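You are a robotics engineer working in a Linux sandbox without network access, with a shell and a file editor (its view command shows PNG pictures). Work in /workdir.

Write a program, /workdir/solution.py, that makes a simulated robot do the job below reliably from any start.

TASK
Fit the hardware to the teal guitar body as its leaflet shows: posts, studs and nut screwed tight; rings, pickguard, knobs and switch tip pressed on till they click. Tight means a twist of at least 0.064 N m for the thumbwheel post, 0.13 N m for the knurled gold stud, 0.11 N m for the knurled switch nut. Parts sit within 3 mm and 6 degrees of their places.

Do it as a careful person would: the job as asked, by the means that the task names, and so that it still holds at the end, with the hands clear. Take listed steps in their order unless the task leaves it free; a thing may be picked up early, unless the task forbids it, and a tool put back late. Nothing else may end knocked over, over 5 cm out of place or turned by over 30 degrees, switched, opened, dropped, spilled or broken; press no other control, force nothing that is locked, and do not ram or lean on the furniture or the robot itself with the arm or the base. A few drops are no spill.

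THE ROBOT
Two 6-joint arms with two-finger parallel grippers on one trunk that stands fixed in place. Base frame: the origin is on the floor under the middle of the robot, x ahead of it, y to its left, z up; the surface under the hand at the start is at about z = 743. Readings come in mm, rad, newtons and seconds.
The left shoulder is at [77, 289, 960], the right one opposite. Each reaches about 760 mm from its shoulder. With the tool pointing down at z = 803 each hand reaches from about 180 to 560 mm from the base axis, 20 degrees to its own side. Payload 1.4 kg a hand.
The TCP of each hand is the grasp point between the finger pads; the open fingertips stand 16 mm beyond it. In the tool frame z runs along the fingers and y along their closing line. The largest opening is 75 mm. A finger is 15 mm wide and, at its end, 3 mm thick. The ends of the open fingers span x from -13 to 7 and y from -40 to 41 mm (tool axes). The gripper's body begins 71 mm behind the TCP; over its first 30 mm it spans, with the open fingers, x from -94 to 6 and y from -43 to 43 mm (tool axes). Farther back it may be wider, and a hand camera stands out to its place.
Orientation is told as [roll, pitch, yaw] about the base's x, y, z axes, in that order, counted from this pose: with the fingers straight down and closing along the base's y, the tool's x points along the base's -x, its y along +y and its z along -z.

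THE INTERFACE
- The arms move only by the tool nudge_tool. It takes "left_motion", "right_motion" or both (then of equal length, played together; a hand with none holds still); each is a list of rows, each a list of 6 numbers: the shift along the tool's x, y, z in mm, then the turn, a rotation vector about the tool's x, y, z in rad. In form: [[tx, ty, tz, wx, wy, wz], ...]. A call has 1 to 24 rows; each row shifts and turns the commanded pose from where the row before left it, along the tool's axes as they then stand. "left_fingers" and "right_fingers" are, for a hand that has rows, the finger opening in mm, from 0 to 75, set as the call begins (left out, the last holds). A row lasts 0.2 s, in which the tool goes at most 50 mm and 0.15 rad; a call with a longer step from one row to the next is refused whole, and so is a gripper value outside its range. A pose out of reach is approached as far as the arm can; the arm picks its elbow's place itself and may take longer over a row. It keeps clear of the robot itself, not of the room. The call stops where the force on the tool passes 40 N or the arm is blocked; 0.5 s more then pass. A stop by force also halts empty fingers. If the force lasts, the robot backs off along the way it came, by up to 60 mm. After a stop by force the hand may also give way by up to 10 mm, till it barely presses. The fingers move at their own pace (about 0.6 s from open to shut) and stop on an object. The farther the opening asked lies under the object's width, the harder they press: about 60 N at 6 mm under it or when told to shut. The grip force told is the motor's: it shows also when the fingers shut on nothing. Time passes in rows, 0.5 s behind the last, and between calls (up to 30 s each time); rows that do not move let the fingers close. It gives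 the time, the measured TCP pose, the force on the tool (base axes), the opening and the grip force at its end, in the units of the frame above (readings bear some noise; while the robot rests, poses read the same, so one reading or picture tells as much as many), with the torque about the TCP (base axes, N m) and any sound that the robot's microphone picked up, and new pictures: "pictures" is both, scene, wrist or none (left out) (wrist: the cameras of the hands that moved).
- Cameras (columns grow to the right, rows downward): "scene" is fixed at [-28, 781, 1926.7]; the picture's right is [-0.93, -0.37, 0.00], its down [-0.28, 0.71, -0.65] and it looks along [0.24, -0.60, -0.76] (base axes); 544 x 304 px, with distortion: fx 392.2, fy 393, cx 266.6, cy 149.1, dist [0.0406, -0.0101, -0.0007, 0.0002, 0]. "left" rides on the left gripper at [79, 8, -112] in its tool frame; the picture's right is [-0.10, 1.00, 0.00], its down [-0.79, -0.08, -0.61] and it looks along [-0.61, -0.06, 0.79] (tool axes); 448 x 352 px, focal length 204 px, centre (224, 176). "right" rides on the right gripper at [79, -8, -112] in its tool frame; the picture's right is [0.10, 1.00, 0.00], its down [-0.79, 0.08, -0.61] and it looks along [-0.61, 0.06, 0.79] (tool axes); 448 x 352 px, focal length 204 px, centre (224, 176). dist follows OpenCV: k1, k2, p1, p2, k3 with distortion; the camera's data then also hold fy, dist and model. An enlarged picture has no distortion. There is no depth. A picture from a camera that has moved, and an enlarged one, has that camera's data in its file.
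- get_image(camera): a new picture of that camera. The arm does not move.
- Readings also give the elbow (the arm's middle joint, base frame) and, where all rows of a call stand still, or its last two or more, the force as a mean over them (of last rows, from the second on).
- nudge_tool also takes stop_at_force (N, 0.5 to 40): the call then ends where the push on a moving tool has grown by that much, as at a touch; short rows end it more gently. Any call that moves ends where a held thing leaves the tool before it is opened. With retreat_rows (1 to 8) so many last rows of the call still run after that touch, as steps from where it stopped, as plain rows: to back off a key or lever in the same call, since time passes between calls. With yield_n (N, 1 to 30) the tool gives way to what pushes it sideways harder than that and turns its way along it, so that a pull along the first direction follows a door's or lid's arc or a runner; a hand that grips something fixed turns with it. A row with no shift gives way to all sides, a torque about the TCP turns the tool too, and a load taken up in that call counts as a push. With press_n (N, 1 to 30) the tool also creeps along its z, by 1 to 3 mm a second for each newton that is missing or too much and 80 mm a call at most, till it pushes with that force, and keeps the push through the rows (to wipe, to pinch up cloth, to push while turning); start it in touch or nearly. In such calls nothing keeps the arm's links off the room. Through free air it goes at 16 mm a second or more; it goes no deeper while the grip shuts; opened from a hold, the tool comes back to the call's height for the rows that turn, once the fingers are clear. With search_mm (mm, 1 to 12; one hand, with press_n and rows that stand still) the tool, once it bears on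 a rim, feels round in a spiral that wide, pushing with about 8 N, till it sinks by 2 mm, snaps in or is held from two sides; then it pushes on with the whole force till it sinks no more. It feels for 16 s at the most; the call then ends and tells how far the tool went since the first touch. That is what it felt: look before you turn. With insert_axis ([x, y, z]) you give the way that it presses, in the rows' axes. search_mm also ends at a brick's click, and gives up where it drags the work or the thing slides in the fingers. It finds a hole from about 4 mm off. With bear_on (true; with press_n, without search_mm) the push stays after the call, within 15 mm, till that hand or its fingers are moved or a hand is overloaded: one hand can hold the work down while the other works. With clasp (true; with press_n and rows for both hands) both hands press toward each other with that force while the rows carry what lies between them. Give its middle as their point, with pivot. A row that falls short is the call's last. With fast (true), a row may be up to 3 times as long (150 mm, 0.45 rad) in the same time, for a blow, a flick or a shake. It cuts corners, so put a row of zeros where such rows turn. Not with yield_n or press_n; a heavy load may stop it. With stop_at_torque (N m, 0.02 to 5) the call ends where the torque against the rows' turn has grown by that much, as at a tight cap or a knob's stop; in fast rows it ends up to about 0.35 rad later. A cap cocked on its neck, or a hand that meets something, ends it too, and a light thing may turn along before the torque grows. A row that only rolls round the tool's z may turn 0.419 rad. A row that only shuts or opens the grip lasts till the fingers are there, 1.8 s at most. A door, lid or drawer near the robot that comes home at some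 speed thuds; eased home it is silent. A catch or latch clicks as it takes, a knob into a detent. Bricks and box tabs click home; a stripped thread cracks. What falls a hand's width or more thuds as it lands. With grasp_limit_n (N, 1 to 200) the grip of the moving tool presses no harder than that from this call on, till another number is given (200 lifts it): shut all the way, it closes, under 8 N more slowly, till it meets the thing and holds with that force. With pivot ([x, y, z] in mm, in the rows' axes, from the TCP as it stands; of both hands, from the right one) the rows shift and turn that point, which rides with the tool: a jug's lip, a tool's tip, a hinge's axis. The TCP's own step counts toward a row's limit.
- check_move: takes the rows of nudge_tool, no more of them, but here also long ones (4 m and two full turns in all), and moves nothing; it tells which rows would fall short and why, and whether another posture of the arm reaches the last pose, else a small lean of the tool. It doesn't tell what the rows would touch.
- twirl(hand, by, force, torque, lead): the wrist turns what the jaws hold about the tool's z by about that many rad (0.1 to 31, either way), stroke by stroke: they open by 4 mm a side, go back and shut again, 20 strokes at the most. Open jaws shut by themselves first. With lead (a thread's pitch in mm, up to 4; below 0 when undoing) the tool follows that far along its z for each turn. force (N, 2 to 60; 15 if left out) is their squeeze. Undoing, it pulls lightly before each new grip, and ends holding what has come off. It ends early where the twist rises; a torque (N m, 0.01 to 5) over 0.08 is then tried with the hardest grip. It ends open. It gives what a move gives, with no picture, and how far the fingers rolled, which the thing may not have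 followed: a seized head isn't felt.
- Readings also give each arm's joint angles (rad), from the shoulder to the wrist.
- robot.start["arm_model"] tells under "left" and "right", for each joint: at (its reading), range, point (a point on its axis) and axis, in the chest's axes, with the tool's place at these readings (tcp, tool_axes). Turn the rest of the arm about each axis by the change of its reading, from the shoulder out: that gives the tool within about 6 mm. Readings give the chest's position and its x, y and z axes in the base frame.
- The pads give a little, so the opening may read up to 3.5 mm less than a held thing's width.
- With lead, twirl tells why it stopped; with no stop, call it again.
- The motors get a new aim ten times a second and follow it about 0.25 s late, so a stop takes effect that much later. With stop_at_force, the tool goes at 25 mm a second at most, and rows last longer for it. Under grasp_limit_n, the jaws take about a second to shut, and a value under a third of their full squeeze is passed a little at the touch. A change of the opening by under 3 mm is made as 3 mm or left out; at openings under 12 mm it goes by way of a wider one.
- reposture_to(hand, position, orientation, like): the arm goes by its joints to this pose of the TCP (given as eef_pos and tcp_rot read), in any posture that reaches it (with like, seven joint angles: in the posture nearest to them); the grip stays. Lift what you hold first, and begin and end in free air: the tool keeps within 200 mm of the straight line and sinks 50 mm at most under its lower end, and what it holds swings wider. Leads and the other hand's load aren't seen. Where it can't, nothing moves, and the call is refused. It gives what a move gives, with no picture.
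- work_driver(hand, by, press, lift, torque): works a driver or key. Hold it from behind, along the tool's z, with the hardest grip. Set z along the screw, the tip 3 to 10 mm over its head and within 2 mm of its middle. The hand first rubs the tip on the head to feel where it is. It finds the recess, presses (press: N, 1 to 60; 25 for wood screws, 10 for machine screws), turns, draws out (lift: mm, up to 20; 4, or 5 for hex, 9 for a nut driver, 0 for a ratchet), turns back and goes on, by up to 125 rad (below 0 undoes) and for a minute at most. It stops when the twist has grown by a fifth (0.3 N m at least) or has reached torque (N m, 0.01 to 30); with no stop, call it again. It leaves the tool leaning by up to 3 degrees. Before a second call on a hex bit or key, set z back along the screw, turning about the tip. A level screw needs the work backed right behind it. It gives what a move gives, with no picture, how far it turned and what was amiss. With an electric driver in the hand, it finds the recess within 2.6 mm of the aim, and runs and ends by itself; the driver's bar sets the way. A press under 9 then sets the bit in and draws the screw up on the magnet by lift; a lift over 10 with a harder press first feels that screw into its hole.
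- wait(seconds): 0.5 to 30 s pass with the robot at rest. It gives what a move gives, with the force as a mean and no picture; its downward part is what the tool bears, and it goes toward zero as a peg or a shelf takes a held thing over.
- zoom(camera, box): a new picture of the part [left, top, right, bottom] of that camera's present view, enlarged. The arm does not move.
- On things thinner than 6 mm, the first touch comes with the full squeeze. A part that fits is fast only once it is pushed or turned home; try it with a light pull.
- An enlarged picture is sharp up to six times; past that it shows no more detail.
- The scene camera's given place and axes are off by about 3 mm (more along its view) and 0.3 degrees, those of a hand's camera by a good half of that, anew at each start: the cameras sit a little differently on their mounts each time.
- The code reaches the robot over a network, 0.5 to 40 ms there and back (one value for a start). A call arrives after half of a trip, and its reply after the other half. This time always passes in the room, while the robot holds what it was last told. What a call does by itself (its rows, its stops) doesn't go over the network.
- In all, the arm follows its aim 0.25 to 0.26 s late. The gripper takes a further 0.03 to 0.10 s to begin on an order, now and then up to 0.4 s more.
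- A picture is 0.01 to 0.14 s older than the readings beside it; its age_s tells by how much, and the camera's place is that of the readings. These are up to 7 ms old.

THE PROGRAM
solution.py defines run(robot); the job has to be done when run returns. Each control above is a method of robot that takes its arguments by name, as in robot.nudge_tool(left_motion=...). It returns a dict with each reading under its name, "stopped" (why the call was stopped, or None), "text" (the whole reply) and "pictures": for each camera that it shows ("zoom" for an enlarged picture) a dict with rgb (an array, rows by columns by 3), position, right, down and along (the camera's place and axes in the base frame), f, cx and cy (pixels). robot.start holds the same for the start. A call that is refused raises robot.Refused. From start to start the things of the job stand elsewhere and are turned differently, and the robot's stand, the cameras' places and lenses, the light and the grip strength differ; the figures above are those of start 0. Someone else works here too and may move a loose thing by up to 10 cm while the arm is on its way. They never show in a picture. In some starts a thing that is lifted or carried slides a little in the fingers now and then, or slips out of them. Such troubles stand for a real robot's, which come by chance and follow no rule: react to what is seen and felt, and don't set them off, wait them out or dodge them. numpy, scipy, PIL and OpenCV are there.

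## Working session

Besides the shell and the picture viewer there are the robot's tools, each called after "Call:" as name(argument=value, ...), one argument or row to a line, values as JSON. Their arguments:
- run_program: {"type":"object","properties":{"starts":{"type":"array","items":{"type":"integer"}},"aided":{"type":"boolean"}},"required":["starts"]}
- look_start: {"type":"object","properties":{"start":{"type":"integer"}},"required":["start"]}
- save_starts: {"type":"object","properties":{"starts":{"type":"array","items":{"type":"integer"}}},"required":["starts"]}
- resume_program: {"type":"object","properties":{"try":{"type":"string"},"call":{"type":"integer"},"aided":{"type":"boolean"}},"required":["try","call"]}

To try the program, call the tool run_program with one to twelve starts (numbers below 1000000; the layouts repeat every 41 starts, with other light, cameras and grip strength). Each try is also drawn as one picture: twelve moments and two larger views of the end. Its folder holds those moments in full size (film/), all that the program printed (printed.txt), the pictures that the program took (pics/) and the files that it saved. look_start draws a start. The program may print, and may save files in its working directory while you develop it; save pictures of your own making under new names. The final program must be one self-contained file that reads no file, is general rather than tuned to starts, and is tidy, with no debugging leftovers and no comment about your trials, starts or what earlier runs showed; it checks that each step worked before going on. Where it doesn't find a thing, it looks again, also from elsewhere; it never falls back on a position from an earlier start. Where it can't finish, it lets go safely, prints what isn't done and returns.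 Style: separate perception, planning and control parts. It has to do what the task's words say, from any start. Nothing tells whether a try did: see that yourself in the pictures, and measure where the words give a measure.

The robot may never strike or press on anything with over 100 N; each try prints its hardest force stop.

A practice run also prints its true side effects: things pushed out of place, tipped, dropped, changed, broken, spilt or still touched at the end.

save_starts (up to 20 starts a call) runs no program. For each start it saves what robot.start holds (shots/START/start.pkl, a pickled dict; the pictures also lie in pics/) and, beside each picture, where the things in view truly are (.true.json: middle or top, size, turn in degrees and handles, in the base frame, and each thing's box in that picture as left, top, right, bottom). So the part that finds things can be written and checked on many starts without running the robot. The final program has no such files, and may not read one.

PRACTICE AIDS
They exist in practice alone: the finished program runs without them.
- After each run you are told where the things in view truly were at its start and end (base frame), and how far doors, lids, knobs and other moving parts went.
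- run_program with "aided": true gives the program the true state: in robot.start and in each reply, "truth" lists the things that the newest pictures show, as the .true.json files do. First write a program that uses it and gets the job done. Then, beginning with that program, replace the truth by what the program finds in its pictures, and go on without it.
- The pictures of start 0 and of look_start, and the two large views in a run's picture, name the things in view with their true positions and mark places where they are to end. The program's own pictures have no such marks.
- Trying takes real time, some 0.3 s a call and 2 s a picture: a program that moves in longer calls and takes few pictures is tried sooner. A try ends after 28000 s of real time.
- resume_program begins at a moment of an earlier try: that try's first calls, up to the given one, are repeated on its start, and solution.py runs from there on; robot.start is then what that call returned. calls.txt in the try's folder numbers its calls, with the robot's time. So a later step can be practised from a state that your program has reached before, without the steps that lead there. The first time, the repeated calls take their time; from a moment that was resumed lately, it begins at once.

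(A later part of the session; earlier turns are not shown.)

```bash
cd /workdir && wc -l src/* && cat src/00_head* src/20_models* | head -c 20000
```

```text
    21 src/00_head.py
   253 src/10_geometry.py
    67 src/15_kinematics.py
   233 src/20_models.py
   248 src/30_fitting.py
    71 src/35_colours.py
   162 src/37_parts.py
   247 src/40_bench.py
    90 src/45_closeup.py
   384 src/50_planning.py
   226 src/60_arm.py
   143 src/70_survey.py
   304 src/80_skills.py
   195 src/90_job.py
  2644 total
"""Fit the hardware to the teal guitar body, in the order of its leaflet."""

from contextlib import suppress
from functools import cache, cached_property
from itertools import product

import cv2
import numpy as np
from scipy.interpolate import CubicSpline
from scipy.optimize import least_squares, linear_sum_assignment
from scipy.spatial import ConvexHull
from scipy.spatial.distance import cdist
from scipy.spatial.transform import Rotation


class Trouble(Exception):
    """A step did not go as planned."""


class Lost(Trouble):
    """A part is not where it was thought to be."""
# =====================================================================================================
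# THE THINGS: each part has its origin in the middle of its foot and its z up, as it is fitted
# =====================================================================================================

GREEN, CREAM, GOLD, AMBER, BLACK, STEEL, TEAL = range(7)

# The body's frame: on its top, in the middle pickup cavity; x toward the neck.
POST_HOLES = [(-102, 37), (-102, -37)]
STUD_HOLES = [(-150, 41), (-150, -41)]
CAVITIES = [(-56, 0), (0, 0), (56, 0)]
GUARD_PINS = [(-6, -71), (66, -71)]
TONE_POTS = [(-126, -80), (-174, -98)]
VOLUME_POTS = [(-74, -98), (-120, -126)]
SWITCH = (116, 84)
BINDING = 3.3    # the width of the cream strip along the rim
BODY_RIM = [(161.0, 29.6), (151.5, 32.7), (144.0, 36.4), (142.5, 45.9), (151.7, 57.1), (165.5, 64.6), (171.3, 75.4),
            (169.7, 93.6), (156.1, 108.9), (129.6, 119.2), (100.2, 121.4), (79.0, 116.5), (55.6, 105.9), (31.5, 97.8),
            (10.6, 97.7), (-17.5, 107.4), (-50.9, 130.8), (-82.6, 145.5), (-117.8, 150.0), (-156.1, 142.3),
            (-191.1, 119.8), (-214.4, 86.9), (-228.1, 42.7), (-231.0, 0.0), (-228.3, -43.3), (-216.9, -83.8),
            (-194.6, -119.4), (-164.7, -141.5), (-125.0, -151.9), (-89.3, -149.1), (-57.9, -136.5), (-27.9, -114.0),
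            (-4.4, -101.8), (17.6, -99.1), (40.0, -103.1), (59.2, -111.4), (77.9, -118.4), (100.1, -120.7),
            (119.3, -114.9), (128.9, -98.8), (125.5, -82.5), (112.9, -66.7), (108.2, -55.2), (116.7, -40.6),
            (135.1, -33.6), (152.1, -32.9), (160.1, -30.2)]


def body_rim():
    along = np.r_[0, np.cumsum(np.linalg.norm(np.diff(BODY_RIM, axis=0), axis=1))]
    return CubicSpline(along, BODY_RIM)(np.linspace(0, along[-1], 500))


def body_shape():
    rim = body_rim()
    s = Shape(1.5).mark(rim, 0, closed=False, brighter=1)
    s.mark((rim + BINDING * unit(np.gradient(rim, axis=0) @ [[0, 1], [-1, 0]]))[::2], 0, closed=False, brighter=-1)
    s.mark(np.array([(160, 27.4), (88.1, 27.4), (88.1, -27.4), (160, -27.4)]), 0, closed=False)
    for place in CAVITIES:
        s.mark(oblong(37.9, 69.9, 2.1, *place), 0)
    for place in POST_HOLES:
        s.mark(circle(6.1, *place), 0.4).mark(circle(3.15, *place), 0.4)
    for place in STUD_HOLES:
        s.lathe([(5.95, 0), (5.95, 3.05)], None, *place).mark(circle(3.9, *place), 3.05)
    for place in GUARD_PINS:
        s.lathe([(5.05, 0), (5.05, 6.0)], None, *place)
        s.lathe([(1.95, 6.0), (1.95, 11.0), (1.0, 12.0)], None, *place)
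    for place in TONE_POTS + VOLUME_POTS:
        s.loft(circle(6.6, *place, 6, np.pi / 6), [(0, 0), (0, 3.0)])
        s.lathe([(2.9, 3.0), (2.9, 12.9), (2.0, 14.0)], None, *place)
    s.lathe([(5.96, 0), (5.96, 8.2), (5.0, 10.1)], None, *SWITCH)
    return s.lathe([(2.0, 10.1), (2.0, 27.1), (1.0, 28.1)], None, *SWITCH)


def post_shape():
    s = Shape().lathe([(1.95, 0), (2.95, 1.05), (2.95, 9.0)]).lathe([(8.58, 9.0), (8.58, 17.0)])
    return s.lathe([(2.0, 17.0), (2.0, 28.8), (1.0, 30.0)]).paint(circle(5, sides=12), 17, STEEL)


def stud_shape():
    s = Shape().lathe([(2.5, 0), (3.45, 0.95), (3.45, 16.0)], GOLD)
    s.lathe([(9.62, 16.0), (9.62, 24.0), (6.2, 25.2), (1, 26.0)], GOLD)
    return s.paint(circle(4, sides=12), 26, GOLD)


def knob_shape(colour):
    s = Shape().lathe([(12.5, 0), (12.5, 13.9), (10.95, 15.45)], colour).mark(circle(7.1), 15.7)
    return s.paint(circle(9, sides=12), 15.45, colour).paint(circle(4, sides=8), 15.7, STEEL)


def washer_shape(radius, bore, height, colour):
    s = Shape().lathe([(radius, 0), (radius, height)]).mark(circle(bore), height).mark(circle(bore), 0, -1)
    return s.paint(circle((radius + bore) / 2, sides=16), height, colour)


def nut_shape():
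    return washer_shape(9.62, 6.45, 7.05, STEEL)


def plate_shape():
    return washer_shape(17, 6.36, 3.0, CREAM)


def tip_shape():
    s = Shape().lathe([(5.22, 0), (5.22, 14.7), (4.65, 16.9), (3.0, 18.7)], CREAM)
    return s.paint(circle(1, sides=4), 18.7, CREAM)


def tailpiece_shape():
    s = Shape().loft(oblong(17.2, 60.0, 2), [(0, 0), (0, 12.4), (1.3, 13.7), (2.4, 14.0)], GOLD)
    for y in (-41, 41):
        s.lathe([(11, 0), (11, 6.8)], None, 0, y).mark(circle(6.6, 0, y), 6.8).paint(circle(9, 0, y, 6), 6.8, GOLD)
    return s.paint([(0, y) for y in range(-24, 25, 6)], 14.0, GOLD)


def bridge_shape():
    s = Shape().loft(oblong(14.1, 88.1, 6.9), [(0, 0), (0, 9.0)])
    for y in (-37, 37):
        s.mark(circle(2.65, 0, y, 24), 9.0).paint(circle(5, 0, y, 6), 9.0, STEEL)
    for y in 5.2 * np.arange(-5, 6, 2):
        s.loft(oblong(7.7, 8.6, y=y), [(0, 9.0), (0, 9.3)]).block(oblong(3, 8.6, y=y), 9.0, 11.5).paint((0, y), 12, GOLD)
    return s


def humbucker_shape(colour):
    s = Shape(1.5).loft(oblong(36.9, 68.9, 3.0), [(0, 0), (0, 2.0)])
    if colour == STEEL:
        s.loft(oblong(36.9, 68.85, 2.6), [(0, 3.2), (0, 20.5), (0.3, 21.5), (1.0, 22.2), (2.1, 22.5)])
    else:
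        s.loft(oblong(35.0, 67.0, 6.0), [(0, 2.0), (0, 20.0)], BLACK)
        for x in (-9.5, 9.5):
            s.loft(oblong(18.16, 69.1, 8.2, x), [(0, 20.0), (0, 22.6)])
    for x in (-9.4, 9.4):
        for k in range(-5, 6, 2):
            s.mark(circle(2.46, x, k * 5.08, 12), 23)
        s.paint([(x, k * 5.08) for k in range(-4, 5, 2)] * 2, 22.6, colour)
    return s


def ring_shape():
    s = Shape(1.5).loft(oblong(46.15, 90.1, 3.1), [(0, 0), (0, 8.0)], solid=False)
    s.loft(oblong(38.3, 70.25, 2.0)[::-1], [(0, 0), (0, 8.0)], solid=False)
    for sign in (-1, 1):
        s.block(oblong(4, 86, x=21 * sign), 0, 8.0).block(oblong(42, 10, y=40 * sign), 0, 8.0)
        s.paint([(21 * sign, y) for y in range(-30, 31, 12)] + [(x, 40 * sign) for x in (-10, 0, 10)], 8.0, CREAM)
    return s


def pickguard_shape():
    rim = np.array([(-59.97, -15.97), (-57.25, -18.66), (-34.76, -22.26), (44.15, -14.19), (47.04, -11.46),
                    (60.13, 8.33), (56.92, 18.42), (53.84, 20.48), (-55.86, 20.19), (-58.34, 17.09)])
    s = Shape(1.5).mark(rim, 2.7).block(rim, 0, 2.7)
    for x in (-36, 36):
        s.mark(circle(2.35, x, 0, 24), 2.7)
    return s.paint([(x, y) for x in range(-48, 50, 19) for y in (-8, 12)], 2.7, CREAM)


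def finger_solids(sign):
    levels = [(16.3, -4.8, 5, 1.8), (10, -11.5, 5, 3.1), (-12, -37, 5.8, 6.9), (-38, -72, 6.5, 18), (-56, -78, 7, 22)]
    rings = [[(x, y * sign, z) for x in (back, front) for y in (0, thick)] for z, back, front, thick in levels]
    return [Solid(sum(rings[:3], [])), Solid(sum(rings[2:], []))]


FINGERS = {sign: finger_solids(sign) for sign in (-1, 1)}
PALM = Solid([(x, y, z) for x in (-94, 8) for y in (-46, 46) for z in (-101, -54)])


def hand_solids(tool, opening):
    return [s.moved(tool @ shift(0, sign * opening / 2, 0)) for sign in FINGERS for s in FINGERS[sign]] + [PALM.moved(tool)]


def fingers_shape(opening):
    """The outline of both fingers as the hand's own camera sees it."""
    outline = np.array([(6.5, 18.2, -38), (5.8, 7.85, -11.64), (5.2, 4.8, 7), (5.2, 3.9, 12.5), (5.2, 0.66, 16.3),
                        (-4.35, 0.22, 16.3), (-16.76, 0.22, 2.65), (-23, 0.66, 0), (-37, 1.98, -12)])
    s = Shape(0.7)
    for sign in (-1, 1):
        points = (outline + Y * opening / 2) * [1, sign, 1]
        s.lines(points[:-1], points[1:], -Z, -Z, 1)
    return s


def camera_mount(sign):
    mount = shift(79.1, 7.8 * sign, -112.2)
    right, along = unit([-0.0975 * sign, 0.9952, 0]), unit([-0.609, -0.05966 * sign, 0.791])
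    mount[:3, :3] = np.column_stack([right, np.cross(along, right), along])
    return mount


BODY = body_shape()
BODY_SLAB = Solid([(x, y, z) for x in (-220, 160) for y in (-100, 100) for z in (-40, -0.8)])
BODY_HEIGHT = 45.0     # of its top over the table
BODY_LEVEL = 785.0     # of its top, roughly


class Kind:
    """A kind of part, how it can lie and be held, and how it is made fast.

    folds: its rotational symmetry, 0 if round. grips: (x, y, yaw of the hand, width between the fingers);
    pinches: makeshift grips, only for moving it about. floor: the lowest the fingers may reach on it.
    entries: the heights over its seat at which it has to find its way into or over something.
    rest: the height at which it stays till it is pressed or screwed. torque (N m) is for screwed parts.
    lying: the turns about its y with which it can rest on a table, the handiest first.
    hooks: the places by which it is drawn along.
    """

    def __init__(self, name, shape, folds, grips, floor, entries, rest=0.0, clicks=False, torque=0.0,
                 pinches=(), lying=(), hooks=((0, 0),)):
        self.name, self.shape, self.folds, self.grips, self.floor = name, shape, folds, grips, floor
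        self.entries, self.rest, self.clicks, self.torque = entries, rest, clicks, torque
        self.caught = max(rest + 2.5, entries[-1] - 1.8 if torque else 0)    # a thread may catch as soon as it is in
        self.pinches = list(pinches) or [(-0.16 * grips[0][3], *grips[0][1:])] * (not folds)
        self.lying, self.hooks = np.radians(lying), np.c_[hooks, np.full(len(hooks), shape.middle[2])]
        self.colours = sorted(set(shape.patches[:, 6].astype(int)))


def across(width, *places, askew=(0,)):
    return [(0, y, np.pi / 2 + yaw, width) for y in places for yaw in askew]


def around(width):
    return [(0, 0, 0, width)]


def guard_grips(*askew):
    return [(x, 0.6 + 0.052 * x, 0.052 + way + yaw, 38.9 - 0.104 * x + 16 * abs(yaw))
            for x in (0, -19, 19) for way in (0, np.pi) for yaw in askew]


POST = Kind("thumbwheel post", post_shape(), 0, around(17.2), 10.0, [9.0], 3.0, torque=0.064, lying=[90, 118, 58])
STUD = Kind("gold stud", stud_shape(), 0, around(19.2), 19.0, [12.2], 6.0, torque=0.13, lying=[90, 70, 180])
NUT = Kind("switch nut", nut_shape(), 0, around(19.2), 1.5, [25.2, 7.1], 5.0, torque=0.11, lying=[90])
TAILPIECE = Kind("tailpiece", tailpiece_shape(), 2, across(17.2, 0, -14, 14), 1.5, [3.1], lying=[90, 180],
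                 pinches=across(22, -41, 41, askew=(-0.25, 0, 0.25)) + across(24, -20, 20, askew=(-0.4, 0.4)),
                 hooks=[(0, -22), (0, 22)])
BRIDGE = Kind("bridge", bridge_shape(), 2, across(14.1, 0, -16, 16), 1.8, [13.0], lying=[90, 180],
              pinches=across(14.1, -34, 34) + across(21, -32, 32, askew=(-0.4, 0.4)), hooks=[(0, -18), (0, 18)])
HUMBUCKERS = [Kind(f"{name} humbucker", humbucker_shape(colour), 2, across(37, 0, -14, 14) + around(69), 13.5, [12.0],
                   lying=[90, 180]) for name, colour in (("black", BLACK), ("silver", STEEL), ("cream", CREAM))]
RING = Kind("pickup ring", ring_shape(), 2, across(46.1, 0, -12, 12), 1.8, [11.1], 1.25, clicks=True,
            pinches=across(46.1, -30, 30) + [(0, 40 * side, 0, 10) for side in (-1, 1)]
            + [(21 * side, y, np.pi / 2, 4) for side in (-1, 1) for y in (-18, 0)],
            hooks=[(0, -40), (0, 40), (-21, 0), (21, 0)])
PICKGUARD = Kind("pickguard", pickguard_shape(), 1, guard_grips(0), -3.2, [6.0], 1.25, clicks=True,
                 pinches=guard_grips(-0.35, 0.35), hooks=[(-30, 0), (30, 0)])
TONE_KNOB, VOLUME_KNOB = (Kind(f"{name} knob", knob_shape(colour), 0, around(25), 3.0, [11.0], 1.25, clicks=True,
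                               lying=[90, 180]) for name, colour in (("black", BLACK), ("amber", AMBER)))
PLATE = Kind("switch plate", plate_shape(), 0, around(34), 0.0, [28.2, 9.5])
TIP = Kind("switch tip", tip_shape(), 0, around(10.5), 4.0, [12.0], 4.5, clicks=True, lying=[90])

# The leaflet's steps: what goes where, as the seated part's pose in the body's frame.
STEPS = [(kind, shift(*place, height)) for kind, places, height in [
    (POST, POST_HOLES, -8.6), (TAILPIECE, [np.mean(STUD_HOLES, 0)], 0), (STUD, STUD_HOLES, -9.2),
    (BRIDGE, [np.mean(POST_HOLES, 0)], 8.4), *[(kind, [place], -12) for kind, place in zip(HUMBUCKERS, CAVITIES)],
    (RING, CAVITIES, 0), (PICKGUARD, [np.mean(GUARD_PINS, 0)], 6), (TONE_KNOB, TONE_POTS, 3),
    (VOLUME_KNOB, VOLUME_POTS, 3), (PLATE, [SWITCH], 0), (NUT, [SWITCH], 3), (TIP, [SWITCH], 16)] for place in places]
```

```bash
cd /workdir && cat src/80_skills* | head -c 29000
```

```text
# =====================================================================================================
# CONTROL 3: taking, placing, pressing and screwing
# =====================================================================================================

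WRIST_DRAG = 0.2     # N m that the wrist's friction may add to the torque that it tells
PAD_GIVE = 2.0       # mm by which the opening reads less than what is held
PRESSES = (16, 23, 29, 33)
RUB_RADIUS, RUB_TURNS = 3.5, 3
SWEEP_WEIGHTS = np.diag([0.6, 0.6, 0.8, 20, 20, 15])


class Hand:
    """What one arm can do with one part."""

    def __init__(self, robot, arm, part):
        self.robot, self.arm, self.bench, self.part, self.kind = robot, arm, robot.bench, part, part.kind

    # ---- taking and letting go

    def depth(self, grasp):
        """How far the fingers reach below the part's top in a grasp."""
        return self.part.corners[:, 2].max() - apply(self.part.pose @ grasp, FINGERTIP)[:, 2].min()

    def above(self, grasp, height):
        return within_reach(self.arm, self.part.pose @ grasp, height)

    def rise(self, height, speed=8, **options):
        self.arm.glide(within_reach(self.arm, self.arm.tool, height), speed, **options)

    def lift(self, height):
        """Raise the held part, unless it turns out to be fast on the body."""
        arm, start = self.arm, self.arm.tool
        self.rise(height, 5)
        say(' lifted', height, arm.tool[2, 3] - start[2, 3], arm.force)  #D
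        if arm.force[2] < -9 or (arm.force[2] < -5 and arm.tool[2, 3] < start[2, 3] + height - 7):
            arm.glide(start, 4, free=False)
            self.part.fast = True
            raise Trouble(f"the {self.kind.name} does not come free")

    def approach(self, grasp, width):
        """Look at the part from over a grasp, with the fingers out of the way if there is room for that."""
        pose = self.above(grasp, self.depth(grasp) + 36)
        roomy = self.bench.relief(self.part).clearance(apply(pose, finger_points(75)), 24) > 0
        self.robot.travel(self.arm, pose, 75 if roomy else width + 2 * PICK_GAP)
        sight_part(self.arm, self.bench, self.part, 18)

    def straddle(self, grasp, opening):
        """Lower the open fingers round the part."""
        arm = self.arm
        for height, tolerances in ((self.depth(grasp) + 6, (2, 2, 4)), (0, (1.3, 1.3, 0.8))):
            weights = np.diag(1 / np.r_[tolerances, 0.04, 0.04, 0.03 if self.kind.folds else 0.1])
            arm.glide(self.above(grasp, height + 1), 7, opening=opening if height else None)
            for _ in range(3):
                arm.settle(self.above(grasp, height), PAD, weights, 5)
                sight_part(arm, self.bench, self.part, 5)
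                say(' take', height, arm.miss(self.above(grasp, height), PAD)[:3], arm.force)  #D
                miss = length(weights @ arm.miss(self.above(grasp, height), PAD))
                if miss < 1.4:
                    break
            if miss > np.clip(1.25 * self.depth(grasp) - 1.5, 4, 6):
                raise Trouble(f"the fingers do not get round the {self.kind.name}")

    def shut(self, narrowest, widest):
        """Shut the fingers; tell whether they hold something of about the right width."""
        arm = self.arm
        arm.play([arm.aim], 0)
        say(' closed', arm.opening, narrowest, widest, arm.force)  #D
        arm.width = arm.opening + PAD_GIVE
        return narrowest < arm.width < widest

    def take(self, grasp, width):
        arm = self.arm
        thin = self.depth(grasp) < 4
        self.part.misses.append(grasp)
        self.straddle(inverse(self.part.pose) @ self.above(grasp, 2 * thin), width + 2 * PICK_GAP)
        if thin:
            arm.push(self.above(grasp, 0), PAD, 4)
        if not self.shut(0.45 * width + 1, width + 6):
            raise Lost(f"the fingers missed the {self.kind.name}")
        self.part.misses.clear()
        arm.held, arm.grip = self.part, inverse(arm.tool) @ self.part.pose
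        arm.grip = shift(-Y * apply(arm.grip @ grasp, PAD)[1]) @ arm.grip
        self.lift(16)
        sight_grip(arm, 1.0)

    def let_go(self):
        arm = self.arm
        self.part.pose, arm.held = arm.tool @ arm.grip, None
        gap = finger_room(shift(Z) @ arm.tool, arm.width, self.bench.beside(self.part))
        self.rise(35, opening=arm.width + 2 * max(gap, RELEASE_GAP), fingers_first=True)

    def fall(self):
        """How the held part's foot shifts, per rad, when the shoulder alone lowers it."""
        arm = self.arm
        return jacobian_at(arm.base, arm.angles, origin(arm.tool @ arm.grip))[:3] @ SHOULDER

    def lower(self, depth):
        self.arm.step(SHOULDER * depth / -self.fall()[2], False, 4)

    def put_down(self, target):
        arm = self.arm
        target = handiest(arm, target, self.bench.relief(self.part), fitting=False)
        self.robot.travel(arm, within_reach(arm, target @ inverse(arm.grip), 20))
        sight_grip(arm, 1.0)
        arm.glide(within_reach(arm, target @ inverse(arm.grip), 7), 6)
        self.lower(17)
        say(' down', six(inverse(target) @ arm.tool @ arm.grip), (arm.aim - arm.links) * 1e3, arm.lead_at(arm.motors)[1] * 1e3)  #D
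        arm.relax()
        self.let_go()
        sight_part(arm, self.bench, self.part, 10)

    def plan_drag(self):
        cost, start, way = best_drag(self.bench, self.arm, self.part)
        if np.isinf(cost):
            raise Trouble(f"the hands have no way to move the {self.kind.name}")
        return start, way

    def draw_nearer(self):
        """Slide a part that cannot well be gripped where it lies along the table, with the shut fingertips."""
        arm, part = self.arm, self.part
        self.approach(self.plan_drag()[0], 0)
        start, way = self.plan_drag()
        arm.play([arm.aim], 0)
        self.robot.travel(arm, self.above(start, self.depth(start) + 14))
        sight_part(arm, self.bench, part, 8)
        arm.glide(self.above(start, 0), 5)
        low = self.above(start, -11)
        arm.follow(np.vstack([arm.line(arm.tool, low, 3), arm.line(low, shift(way) @ low, 5)]), free=False)
        keep('drag', arm.picture_of(part.corners, 40), kind=self.kind.name, pose=shift(way * .7) @ part.pose)  #D
        part.pose = shift(0.7 * way) @ part.pose
        part.misses.clear()
        self.rise(40)

    # ---- fitting; a seat is the fitted part's pose in the body's frame

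    def offset(self, seat):
        """The part's pose in its seat's frame."""
        return inverse(self.bench.body @ seat) @ (self.part.pose if self.arm.held is None else self.arm.tool @ self.arm.grip)

    def look(self, seat, loose=1.0):
        """Measure the part's offset from its seat."""
        arm, bench, part = self.arm, self.bench, self.part
        if arm.held is None:
            sight_seated(arm, bench, part, seat, loose)
        else:
            picture = sight_grip(arm, min(loose / 2, 1), bench.around(part, origin(arm.tool)))
            sight_body(arm, bench, origin(seat), loose, [picture], part.solids)
        say(' at', six(self.offset(seat)), 'F', arm.force, 'open', arm.opening)  #D
        return self.offset(seat)

    def over(self, seat, height):
        """The tool's pose with the held part so high over its seat."""
        return self.bench.body @ seat @ shift(Z * height) @ inverse(self.arm.grip)

    def bring(self, seat):
        """Carry the part over its seat; return the seat, turned as suits the hand."""
        body = self.bench.body
        seat = inverse(body) @ handiest(self.arm, body @ seat, self.bench.relief(self.part), fitting=True)
        self.robot.travel(self.arm, within_reach(self.arm, self.over(seat, self.kind.entries[0]), 12))
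        self.look(seat, 4)
        return seat

    def aim(self, seat, level, height=2.6):
        """Hold the part so high over a level that the shoulder alone would lower it onto its seat's axis there."""
        arm, kind = self.arm, self.kind
        tolerance = 0.35 if kind in HUMBUCKERS else 1.5 if level > 20 else 0.5
        drift = self.fall() / -self.fall()[2]
        weights = np.diag([1 / tolerance, 1 / tolerance, 1.4 / height, 40, 40, 0.8 * kind.shape.radius / tolerance if kind.folds else 4])
        weights[:2, 2] = drift[:2] / tolerance
        for _ in range(3):
            pose = shift(-drift * height) @ self.over(seat, level)
            if length(weights @ arm.miss(pose, origin(arm.grip))) < 1.25:
                break
            arm.settle(pose, origin(arm.grip), weights, 6)
            if self.is_past(seat, level):
                break

    def rub(self, seat, level):
        """Lead the held part round in a spiral while it bears lightly on a level, for it to drop in."""
        shares = np.linspace(0, 1, 23)[1:]
        radii = RUB_RADIUS * np.interp(shares, (0, 0.8, 1), (0.2, 1, 0.1))
        spiral = [shift(apply(turn(Z * 2 * np.pi * RUB_TURNS * share), X * radius)) for share, radius in zip(shares, radii)]
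        self.arm.follow(self.arm.through(spiral @ self.over(seat, min(level, self.offset(seat)[2, 3]) - 2.5)), free=False)

    def is_past(self, seat, level):
        """Whether the held part has got by a level over its seat."""
        place = origin(self.look(seat))
        way = level - self.kind.rest
        return place[2] < level - min(4 if self.kind.clicks else 1.8, way / 2) and length(place[:2]) < (5 if way > 3 else 1.5)

    def enter(self, seat, level):
        """Lower the held part past a level over its seat at which it meets the body."""
        arm = self.arm
        for _ in range(5):
            arm.glide(self.over(seat, level + 3.5), 5)
            self.look(seat)
            self.aim(seat, level)
            self.lower(arm.tool[2, 3] - self.over(seat, level - 7)[2, 3])
            for rubs in range(3):
                if rubs:
                    self.rub(seat, level)
                if self.is_past(seat, level):
                    return
                say(' MISSED')  #D
            arm.relax(2)
            self.lift(6)
        raise Trouble(f"the {self.kind.name} does not go in")

    def press(self, seat, force):
        """Push the held part down and ease off again; tell how high over its seat it is then."""
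        arm = self.arm
        with suppress(Stopped):
            arm.push(self.over(seat, self.offset(seat)[2, 3]), origin(arm.grip), force)
        say(' pressed', force, arm.force, arm.sounds, six(inverse(self.bench.body @ seat) @ arm.tool @ arm.grip))  #D
        arm.relax(4)
        return self.look(seat)[2, 3]

    def insert(self, seat):
        """Lead the held part down to where it rests in its seat; one that clicks is pressed home."""
        arm, kind = self.arm, self.kind
        arm.sounds.clear()
        for level in kind.entries:
            self.enter(seat, level)
        arm.glide(self.over(seat, kind.rest), 4, free=False)
        self.look(seat)
        for force in (4, 7, 10):
            if self.press(seat, force) < kind.rest + 2.5:
                break
        if self.offset(seat)[2, 3] > kind.caught and not arm.clicked:
            raise Trouble(f"the {kind.name} sticks on its way down")
        for force in PRESSES:
            if kind.clicks and not arm.clicked:
                self.press(seat, force)
        if kind.clicks and not arm.clicked:
            raise Trouble(f"the {kind.name} does not click")

    # ---- screwing

    def stroke(self, sweep, start, end, sink=0.0, pace=0.14, **options):
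        """Turn the hand about the part's axis, from one yaw to another."""
        shares = np.linspace(0, 1, int(abs(end - start) / pace) + 2)[1:]
        self.arm.follow(self.arm.through([sweep.pose(start + share * (end - start), -share * sink) for share in shares]), **options)

    def holds_against(self, sweep, torque):
        """Twist the gripped part a little farther; tell whether it stands the torque."""
        for yaw in sweep.yaw - np.arange(1, 11) * 0.025:
            self.stroke(sweep, yaw, yaw, rest=0, free=False)
            say('  twist', (self.arm.aim - self.arm.motors)[5] * 1e3, sweep.yaw, self.arm.moment, self.arm.force)  #D
            if self.arm.moment[2] > torque:
                return True
        return False

    def take_hold(self, seat, sweep):
        """Shut the fingers on the part at the beginning of a sweep, unless they would catch something else."""
        arm = self.arm
        if arm.settle(sweep.pose(sweep.first), PAD, SWEEP_WEIGHTS, 5) > 2:
            return False
        if self.shut(sweep.width - 2.5, sweep.width + 1.5):
            return True
        arm.play([arm.aim], sweep.opening)
        return False

    def turn_once(self, sweep):
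        """Turn the gripped part through a sweep; tell whether it stood the torque from the start."""
        torque = self.kind.torque + WRIST_DRAG
        try:
            self.stroke(sweep, sweep.first, sweep.last, 0.8, rest=0, free=False, stop_at_torque=torque)
        except Stopped:
            say('  stopped', sweep.yaw, sweep.first, sweep.last)  #D
            return sweep.first - sweep.yaw < 0.35 and self.holds_against(sweep, torque)
        return False

    def screw(self, seat, sweep):
        """Turn the part in, stroke by stroke, till a fresh grip cannot turn it or it sinks under a sweep that is high."""
        arm, lowest = self.arm, sweep.rise
        self.robot.travel(arm, sweep.pose(sweep.first, 22), sweep.opening + 10)
        sweep.rise = max(lowest, 0.7 * self.look(seat, 4)[2, 3])
        for height in (9, 0.5):
            arm.glide(sweep.pose(sweep.first, height), 6, opening=sweep.opening)
            arm.settle(sweep.pose(sweep.first, height), PAD, SWEEP_WEIGHTS, 5)
            self.look(seat)
        turned, unseen, holds, slips = 0.0, 0.0, 0, 0
        while turned < 70 and slips < 5:
            sweep.rise = max(lowest, 0.7 * self.offset(seat)[2, 3])
            if lowest and self.offset(seat)[2, 3] < lowest - 1.2:
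                return self.rise(20)
            if not self.take_hold(seat, sweep):
                slips += 1
                self.look(seat)
                continue
            if self.turn_once(sweep):
                holds += 1
                arm.relax()
                if self.look(seat)[2, 3] < 1.6 or holds == 3:
                    arm.grip = inverse(arm.tool) @ self.part.pose
                    return self.let_go()
            angle = max(sweep.first - sweep.yaw, 0.3)
            turned, unseen, slips = turned + angle, unseen + angle, 0
            say(' stroke', turned, sweep.first, sweep.last, sweep.opening, arm.moment, arm.force, arm.opening)  #D
            self.stroke(sweep, sweep.yaw, sweep.first, pace=0.28, opening=sweep.opening, fingers_first=True, fast=True)
            if unseen > 3.5:
                unseen = 0.0
                self.look(seat)
        raise Trouble(f"the {self.kind.name} does not get tight")
```

```bash
cd /workdir && cat src/90_job* src/70_survey* | head -c 29900
```

```text
# =====================================================================================================
# THE JOB: the leaflet's steps, each checked and, if need be, tried again
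# =====================================================================================================

ATTEMPTS = 8
MISHAPS = Trouble, ValueError, cv2.error    # a fit to a poor picture may also break down in its arithmetic


def lies_on(upper, lower):
    """Whether a loose part rests on another."""
    if upper is lower or upper.pose is None or upper.seat is not None or upper.fast or upper.middle[2] < lower.middle[2] - 2:
        return False
    outlines = [cv2.convexHull(np.float32(part.corners[:, :2])) for part in (upper, lower)]
    return cv2.intersectConvexConvex(*outlines)[0] > 25 and (lean(upper.pose) > lean(lower.pose) + 0.1
                                                             or upper.middle[2] > lower.middle[2] + 2)


class Fitter:
    def __init__(self, robot):
        self.robot = Robot(robot)
        self.surveyor = Surveyor(self.robot)
        self.done, self.in_hand = 0, None

    @property
    def bench(self):
        return self.robot.bench

    def work(self):
        self.surveyor.calibrate()
        self.surveyor.look_over()
        for kind, seat in STEPS:
            self.do_step(kind, seat)
            self.done += 1

    def do_step(self, kind, seat):
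        if kind is STUD and not self.clamped:    # both studs go in before one is turned, to keep the tailpiece in place
            self.persist(self.set_in, STUD, dict(STEPS)[STUD])
        self.persist(self.fit_part, kind, seat)

    def persist(self, action, kind, seat):
        """Do something with a part of a kind and a seat; after trouble, look again and try anew."""
        failures = {part: 0 for part in self.bench.parts if part.kind is kind and part.seat is None}
        for attempt in range(ATTEMPTS):
            part = min(failures, key=lambda each: self.reluctance(each, seat) + 1000 * (failures[each] // 3))
            try:
                if attempt and kind is STUD:
                    self.check_tailpiece()
                return action(part, seat)
            except MISHAPS as trouble:
                print(f"Trying again: {trouble}.")
                say('TROUBLE', trouble, [(f.name, f.lineno) for f in __import__('traceback').extract_tb(trouble.__traceback__)][1:])  #D
                failures[part] += 1
                self.recover()
        raise Trouble(f"a {kind.name} could not be fitted")

    def distance(self, part, seat):
        return length((part.middle - origin(self.bench.body @ seat))[:2])

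    def reluctance(self, part, seat):
        """Of parts that are alike, the one that is in the seat already comes first, then one that lies free and near."""
        if part.pose is None:
            return 900
        for kind, other in STEPS:
            if kind is part.kind and self.distance(part, other) < 12:
                return -np.inf if other is seat else np.inf
        return self.distance(part, seat) + 400 * any(lies_on(other, part) for other in self.bench.parts)

    def in_seat(self, part, seat, highest):
        """Whether a part is on its seat's axis, upright, and not higher over it than it may be."""
        offset, kind = inverse(self.bench.body @ seat) @ part.pose, part.kind
        askew = abs(wrap(heading(offset), 2 * np.pi / kind.folds)) * kind.shape.radius if kind.folds else 0
        return length(offset[:2, 3]) + askew < part.leeway and -5 < offset[2, 3] < highest and lean(offset) < 0.1

    def set_in(self, part, seat):
        """Put a part into its seat, unless it is there already; one that clicks is pressed home."""
        kind, self.in_hand = part.kind, part
        if part.pose is None:
            self.surveyor.look_for(part)
        for roll in (0, 1.2, -1.2) if self.distance(part, seat) < 20 else ():
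            Hand(self.robot, self.surveyor.face(part.middle, 230, roll), part).look(seat, 4)
            if self.in_seat(part, seat, kind.caught):
                break
        part.fast = part.fast and self.distance(part, seat) < 8
        if not part.fast and (kind.clicks or not self.in_seat(part, seat, kind.caught)):
            hand = self.fetch(part, seat)
            turned = hand.bring(seat)
            try:
                hand.insert(turned)
            finally:
                part.fast = kind.clicks and hand.arm.clicked
            hand.let_go()
            hand.look(turned, 3)
        if not self.in_seat(part, seat, kind.caught if kind.torque else part.leeway):
            raise Trouble(f"the {kind.name} is not in its seat")

    def tighten(self, part, seat):
        """A stud that still stands high is first turned with the fingers over the tailpiece, where they have more room."""
        self.in_hand, part.fast = part, True
        for rise in (5, 0) if part.kind is STUD and not self.in_seat(part, seat, 4.5) else (0,):
            sweep = best_sweep(self.robot.arms, rise, self.bench, part, seat)
            hand = Hand(self.robot, sweep.arm, part)
            say('sweep', sweep.arm.side, rise, sweep.tilt, sweep.ahead, sweep.first - sweep.last)  #D
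            hand.screw(seat, sweep)
        hand.look(seat, 3)
        if not self.in_seat(part, seat, part.leeway):
            raise Trouble(f"the {part.kind.name} is not screwed home")

    def fit_part(self, part, seat):
        self.set_in(part, seat)
        if part.kind is STUD:
            self.check_tailpiece()
        if part.kind.torque:
            self.tighten(part, seat)
        self.bench.set_seat(part, seat)

    @property
    def clamped(self):
        return any(part.kind is STUD and part.fast for part in self.bench.parts)

    def check_tailpiece(self):
        """Till a stud clamps it, the tailpiece lies on two low bushings and is easily knocked off them."""
        if not self.clamped:
            tailpiece = next(part for part in self.bench.parts if part.kind is TAILPIECE)
            self.bench.set_seat(tailpiece, None)
            self.persist(self.fit_part, TAILPIECE, dict(STEPS)[TAILPIECE])

    def fetch(self, part, seat):
        """Get a part into a hand that can fit it or, with no seat given, only out of the way."""
        for other in self.bench.parts:
            if seat is not None and lies_on(other, part):
                self.fetch(other, None)
        for _ in range(7):
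            move = self.approach(part, seat)
            if move is None:
                Hand(self.robot, nearest_of(self.robot.arms, part.middle), part).draw_nearer()
                self.surveyor.look_for(part)
                continue
            hand = Hand(self.robot, move.arm, part)
            hand.take(move.grasp, move.width)
            if not move.last:
                hand.put_down(move.target)
            if move.last or seat is None:
                return hand
        raise Trouble(f"the {part.kind.name} does not get to its place")

    def approach(self, part, seat):
        """Plan a part's next move and go there, till what is seen from close by bears the plan out."""
        self.in_hand, before = part, None
        for _ in range(3):
            move = next_move(self.bench, self.robot.arms, part, None if seat is None else self.bench.body @ seat)
            if move is None or (before is not None and move.like(before)):
                break
            Hand(self.robot, move.arm, part).approach(move.grasp, move.width)
            before = move
        return move

    def free_hands(self):
        """Put down or let go of whatever is held, and lift the hands clear."""
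        for arm in self.robot.arms:
            hand = arm.held and Hand(self.robot, arm, arm.held)
            if hand and not hand.part.fast and not arm.empty:
                with suppress(Trouble):
                    arm.relax(3)
                    hand.lift(35)
                    hand.put_down(spare_place(self.bench, arm))
            with suppress(Trouble):
                if arm.held:
                    hand.let_go()
                elif arm.tool[2, 3] < BODY_LEVEL + 60:
                    arm.relax(3, opening=arm.opening + 8)
                    arm.glide(within_reach(arm, arm.tool, 40), 8)

    def recover(self):
        self.free_hands()
        with suppress(*MISHAPS):
            self.surveyor.look_at_body()
            self.surveyor.check_on(self.in_hand)

    def stand_clear(self):
        self.free_hands()
        for arm in self.robot.arms:
            with suppress(Trouble):
                self.robot.park(arm)


def run(robot):
    fitter = Fitter(robot)
    try:
        fitter.work()
        print("All the hardware is fitted.")
    except MISHAPS as trouble:
        print(f"Stopping: {trouble}.")
        print("Not done:", ", ".join(kind.name for kind, _ in STEPS[fitter.done:]))
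    finally:
        fitter.stand_clear()
# =====================================================================================================
# CONTROL 2: moving about the bench, and looking it over
# =====================================================================================================

class Robot:
    """Both arms and the bench. One arm works at a time, while the other is parked."""

    def __init__(self, robot):
        self.arms = self.left, self.right = [Arm(robot, side) for side in ("left", "right")]
        self.bench = None

    def travel(self, arm, goal, opening=None):
        for other in self.arms:
            if other is not arm:
                self.park(other)
        self.move(arm, goal, opening)

    def park(self, arm):
        beside_body = -310 if self.bench is None else np.clip(self.bench.body[1, 3] - 260, -480, -310)
        pose = hand_pose([270, 450 if arm is self.left else beside_body, 980])
        if length(origin(arm.tool) - origin(pose)) > 30:
            self.move(arm, pose)

    def move(self, arm, goal, opening=None):
        if arm.adrift:
            arm.synchronise()
        relief = Relief(np.full(GRID_SIZE, BODY_LEVEL)) if self.bench is None else self.bench.relief(arm.held)
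        load = np.zeros((0, 3)) if arm.held is None else apply(arm.grip, arm.held.kind.shape.corners)
        widest = max(arm.opening, opening or 0)
        arm.follow(route(arm, goal, relief, load, widest, 30 if arm.held is None else 22), opening, rest=2)
        arm.synchronise()


class Surveyor:
    """Finds the body, the errors of the arms and the parts."""

    CALIBRATION_VIEWS = [(0, 0, 290, 0, 0.1), (40, 40, 190, -1.4, 0), (-40, -50, 190, -0.7, 0.4),
                         (-40, 40, 180, 0, -0.2), (30, -30, 250, 0.7, 0.4), (0, 30, 190, 1.4, 0)]

    def __init__(self, robot):
        self.robot = robot
        self.views = {arm: [] for arm in robot.arms}

    def note_view(self, arm, sighting, picture):
        self.views[arm].append((arm.links, inverse(sighting.pose) @ picture.camera))
        body, errors = fit_arms(self.views)
        for each in errors:
            each.errors = errors[each]
        return body

    def first_sight(self):
        for arm, eye in ((self.robot.right, (250, -170, 1110)), (self.robot.left, (250, 60, 1110)),
                         (self.robot.right, (350, -220, 1130))):
            self.robot.travel(arm, viewpoint(arm, np.array(eye), 0, 0.05))
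            picture = arm.picture()
            sighting = find_body(picture)
            if sighting.support > 0.55:
                return self.note_view(arm, sighting, picture)
        raise Trouble("the guitar body is not to be seen")

    def calibrate(self):
        for arm in self.robot.arms:
            arm.mount = fit_mount(arm.picture_of(apply(arm.tool, fingers_shape(75).edges[:, :3]), 6), arm.mount, arm.opening)
        body = self.first_sight()
        for arm, along in ((self.robot.right, -20), (self.robot.left, -130)):
            for x, y, distance, roll, tilt in self.CALIBRATION_VIEWS:
                middle = apply(body, [along + x, y, 0])
                yaw = np.arctan2(*(middle - arm.base)[1::-1]) + roll
                eye = apply(hand_pose(middle, yaw, tilt), distance * VIEWING_LINE)
                self.robot.travel(arm, viewpoint(arm, eye, yaw, tilt))
                picture = arm.picture((VIEW[0] / 2, 0), 1.3)
                sighting = match_body(body, picture, 40)
                if sighting.support < 0.55:
                    sighting = find_body(picture)
                say(arm.side, 'cal', sighting.support, origin(sighting.pose) - origin(body))  #D
                if sighting.support > 0.55:
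                    body = self.note_view(arm, sighting, picture)
            if len(self.views[arm]) < 3:
                raise Trouble(f"the {arm.side} camera does not see the body")
        self.robot.bench = Bench(body)

    def overview(self, relief=None):
        """Pictures of the table on both sides of the body."""
        robot, bench = self.robot, self.robot.bench
        x, y = bench.body[:2, 3]
        pictures = []
        for arm, *eye, yaw, tilt in [(robot.left, x, y + 230, 1.5, 0.1), (robot.left, x - 20, y + 420, 0, 0.25),
                                     (robot.left, x, y + 600, -1.5, 0.1), (robot.left, 200, y + 420, 0, 0),
                                     (robot.right, x, y - 130, -1.5, 0.1), (robot.right, x - 20, y - 300, 0, 0.25),
                                     (robot.right, 200, y - 300, 0, 0)]:
            robot.travel(arm, viewpoint(arm, np.r_[eye, bench.table + 350], yaw, tilt, relief), 75)
            pictures.append(arm.panorama())
            keep('survey', pictures[-1], G=bench.body, side=arm.side)  #D
        return pictures

    def look_over(self):
        pictures = self.overview()
        self.robot.bench.take_stock(pictures)
        self.robot.bench.chart(pictures)

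    def face(self, place, distance, roll=0.0):
        """Bring the nearer camera to where it has a place well in view; return its arm."""
        arm = nearest_of(self.robot.arms, place)
        self.robot.travel(arm, facing(arm, place, distance, roll, self.robot.bench.relief()), 75)
        return arm

    def look_at_body(self):
        bench = self.robot.bench
        picture = self.face(apply(bench.body, -30 * X), 330).picture()
        sighting = match_body(bench.body, picture, 40)
        if sighting.support < 0.45:
            sighting = find_body(picture)
        say('body again', sighting.support, six(inverse(bench.body) @ sighting.pose))  #D
        if sighting.support > 0.45:
            bench.move_body(upright(sighting.pose))

    def check_on(self, part):
        """See whether a part is still where it was; if it is not, look for it."""
        if part.pose is not None:
            with suppress(Trouble):
                return sight_part(self.face(part.middle, 230), self.robot.bench, part, 18, least=0.55)
            self.robot.bench.doubts.append((part.kind, part.middle))
        self.look_for(part)

    def look_for(self, part):
        """Find a part again: first round the place where it was, from several sides, then all over the bench."""
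        bench, pictures = self.robot.bench, []
        place, part.pose = None if part.pose is None else np.r_[part.middle[:2], bench.table], None
        for distance, roll, least in () if place is None else ((330, 0, 0.7), (400, 1.3, 0.65), (400, -1.3, 0.6)):
            with suppress(Trouble):
                pictures.append(self.face(place, distance, roll).panorama())
                keep('again', pictures[-1], G=bench.body)  #D
                bench.take_stock(pictures, least, on_body=True)
            if part.pose is not None:
                return
        pictures += self.overview(bench.relief())
        for each in bench.parts:
            if each.seat is None and not each.fast:
                each.pose = None
        bench.take_stock(pictures, on_body=True)
        bench.chart(pictures)
        if part.pose is None:
            raise Trouble(f"a {part.kind.name} is nowhere to be seen")
```

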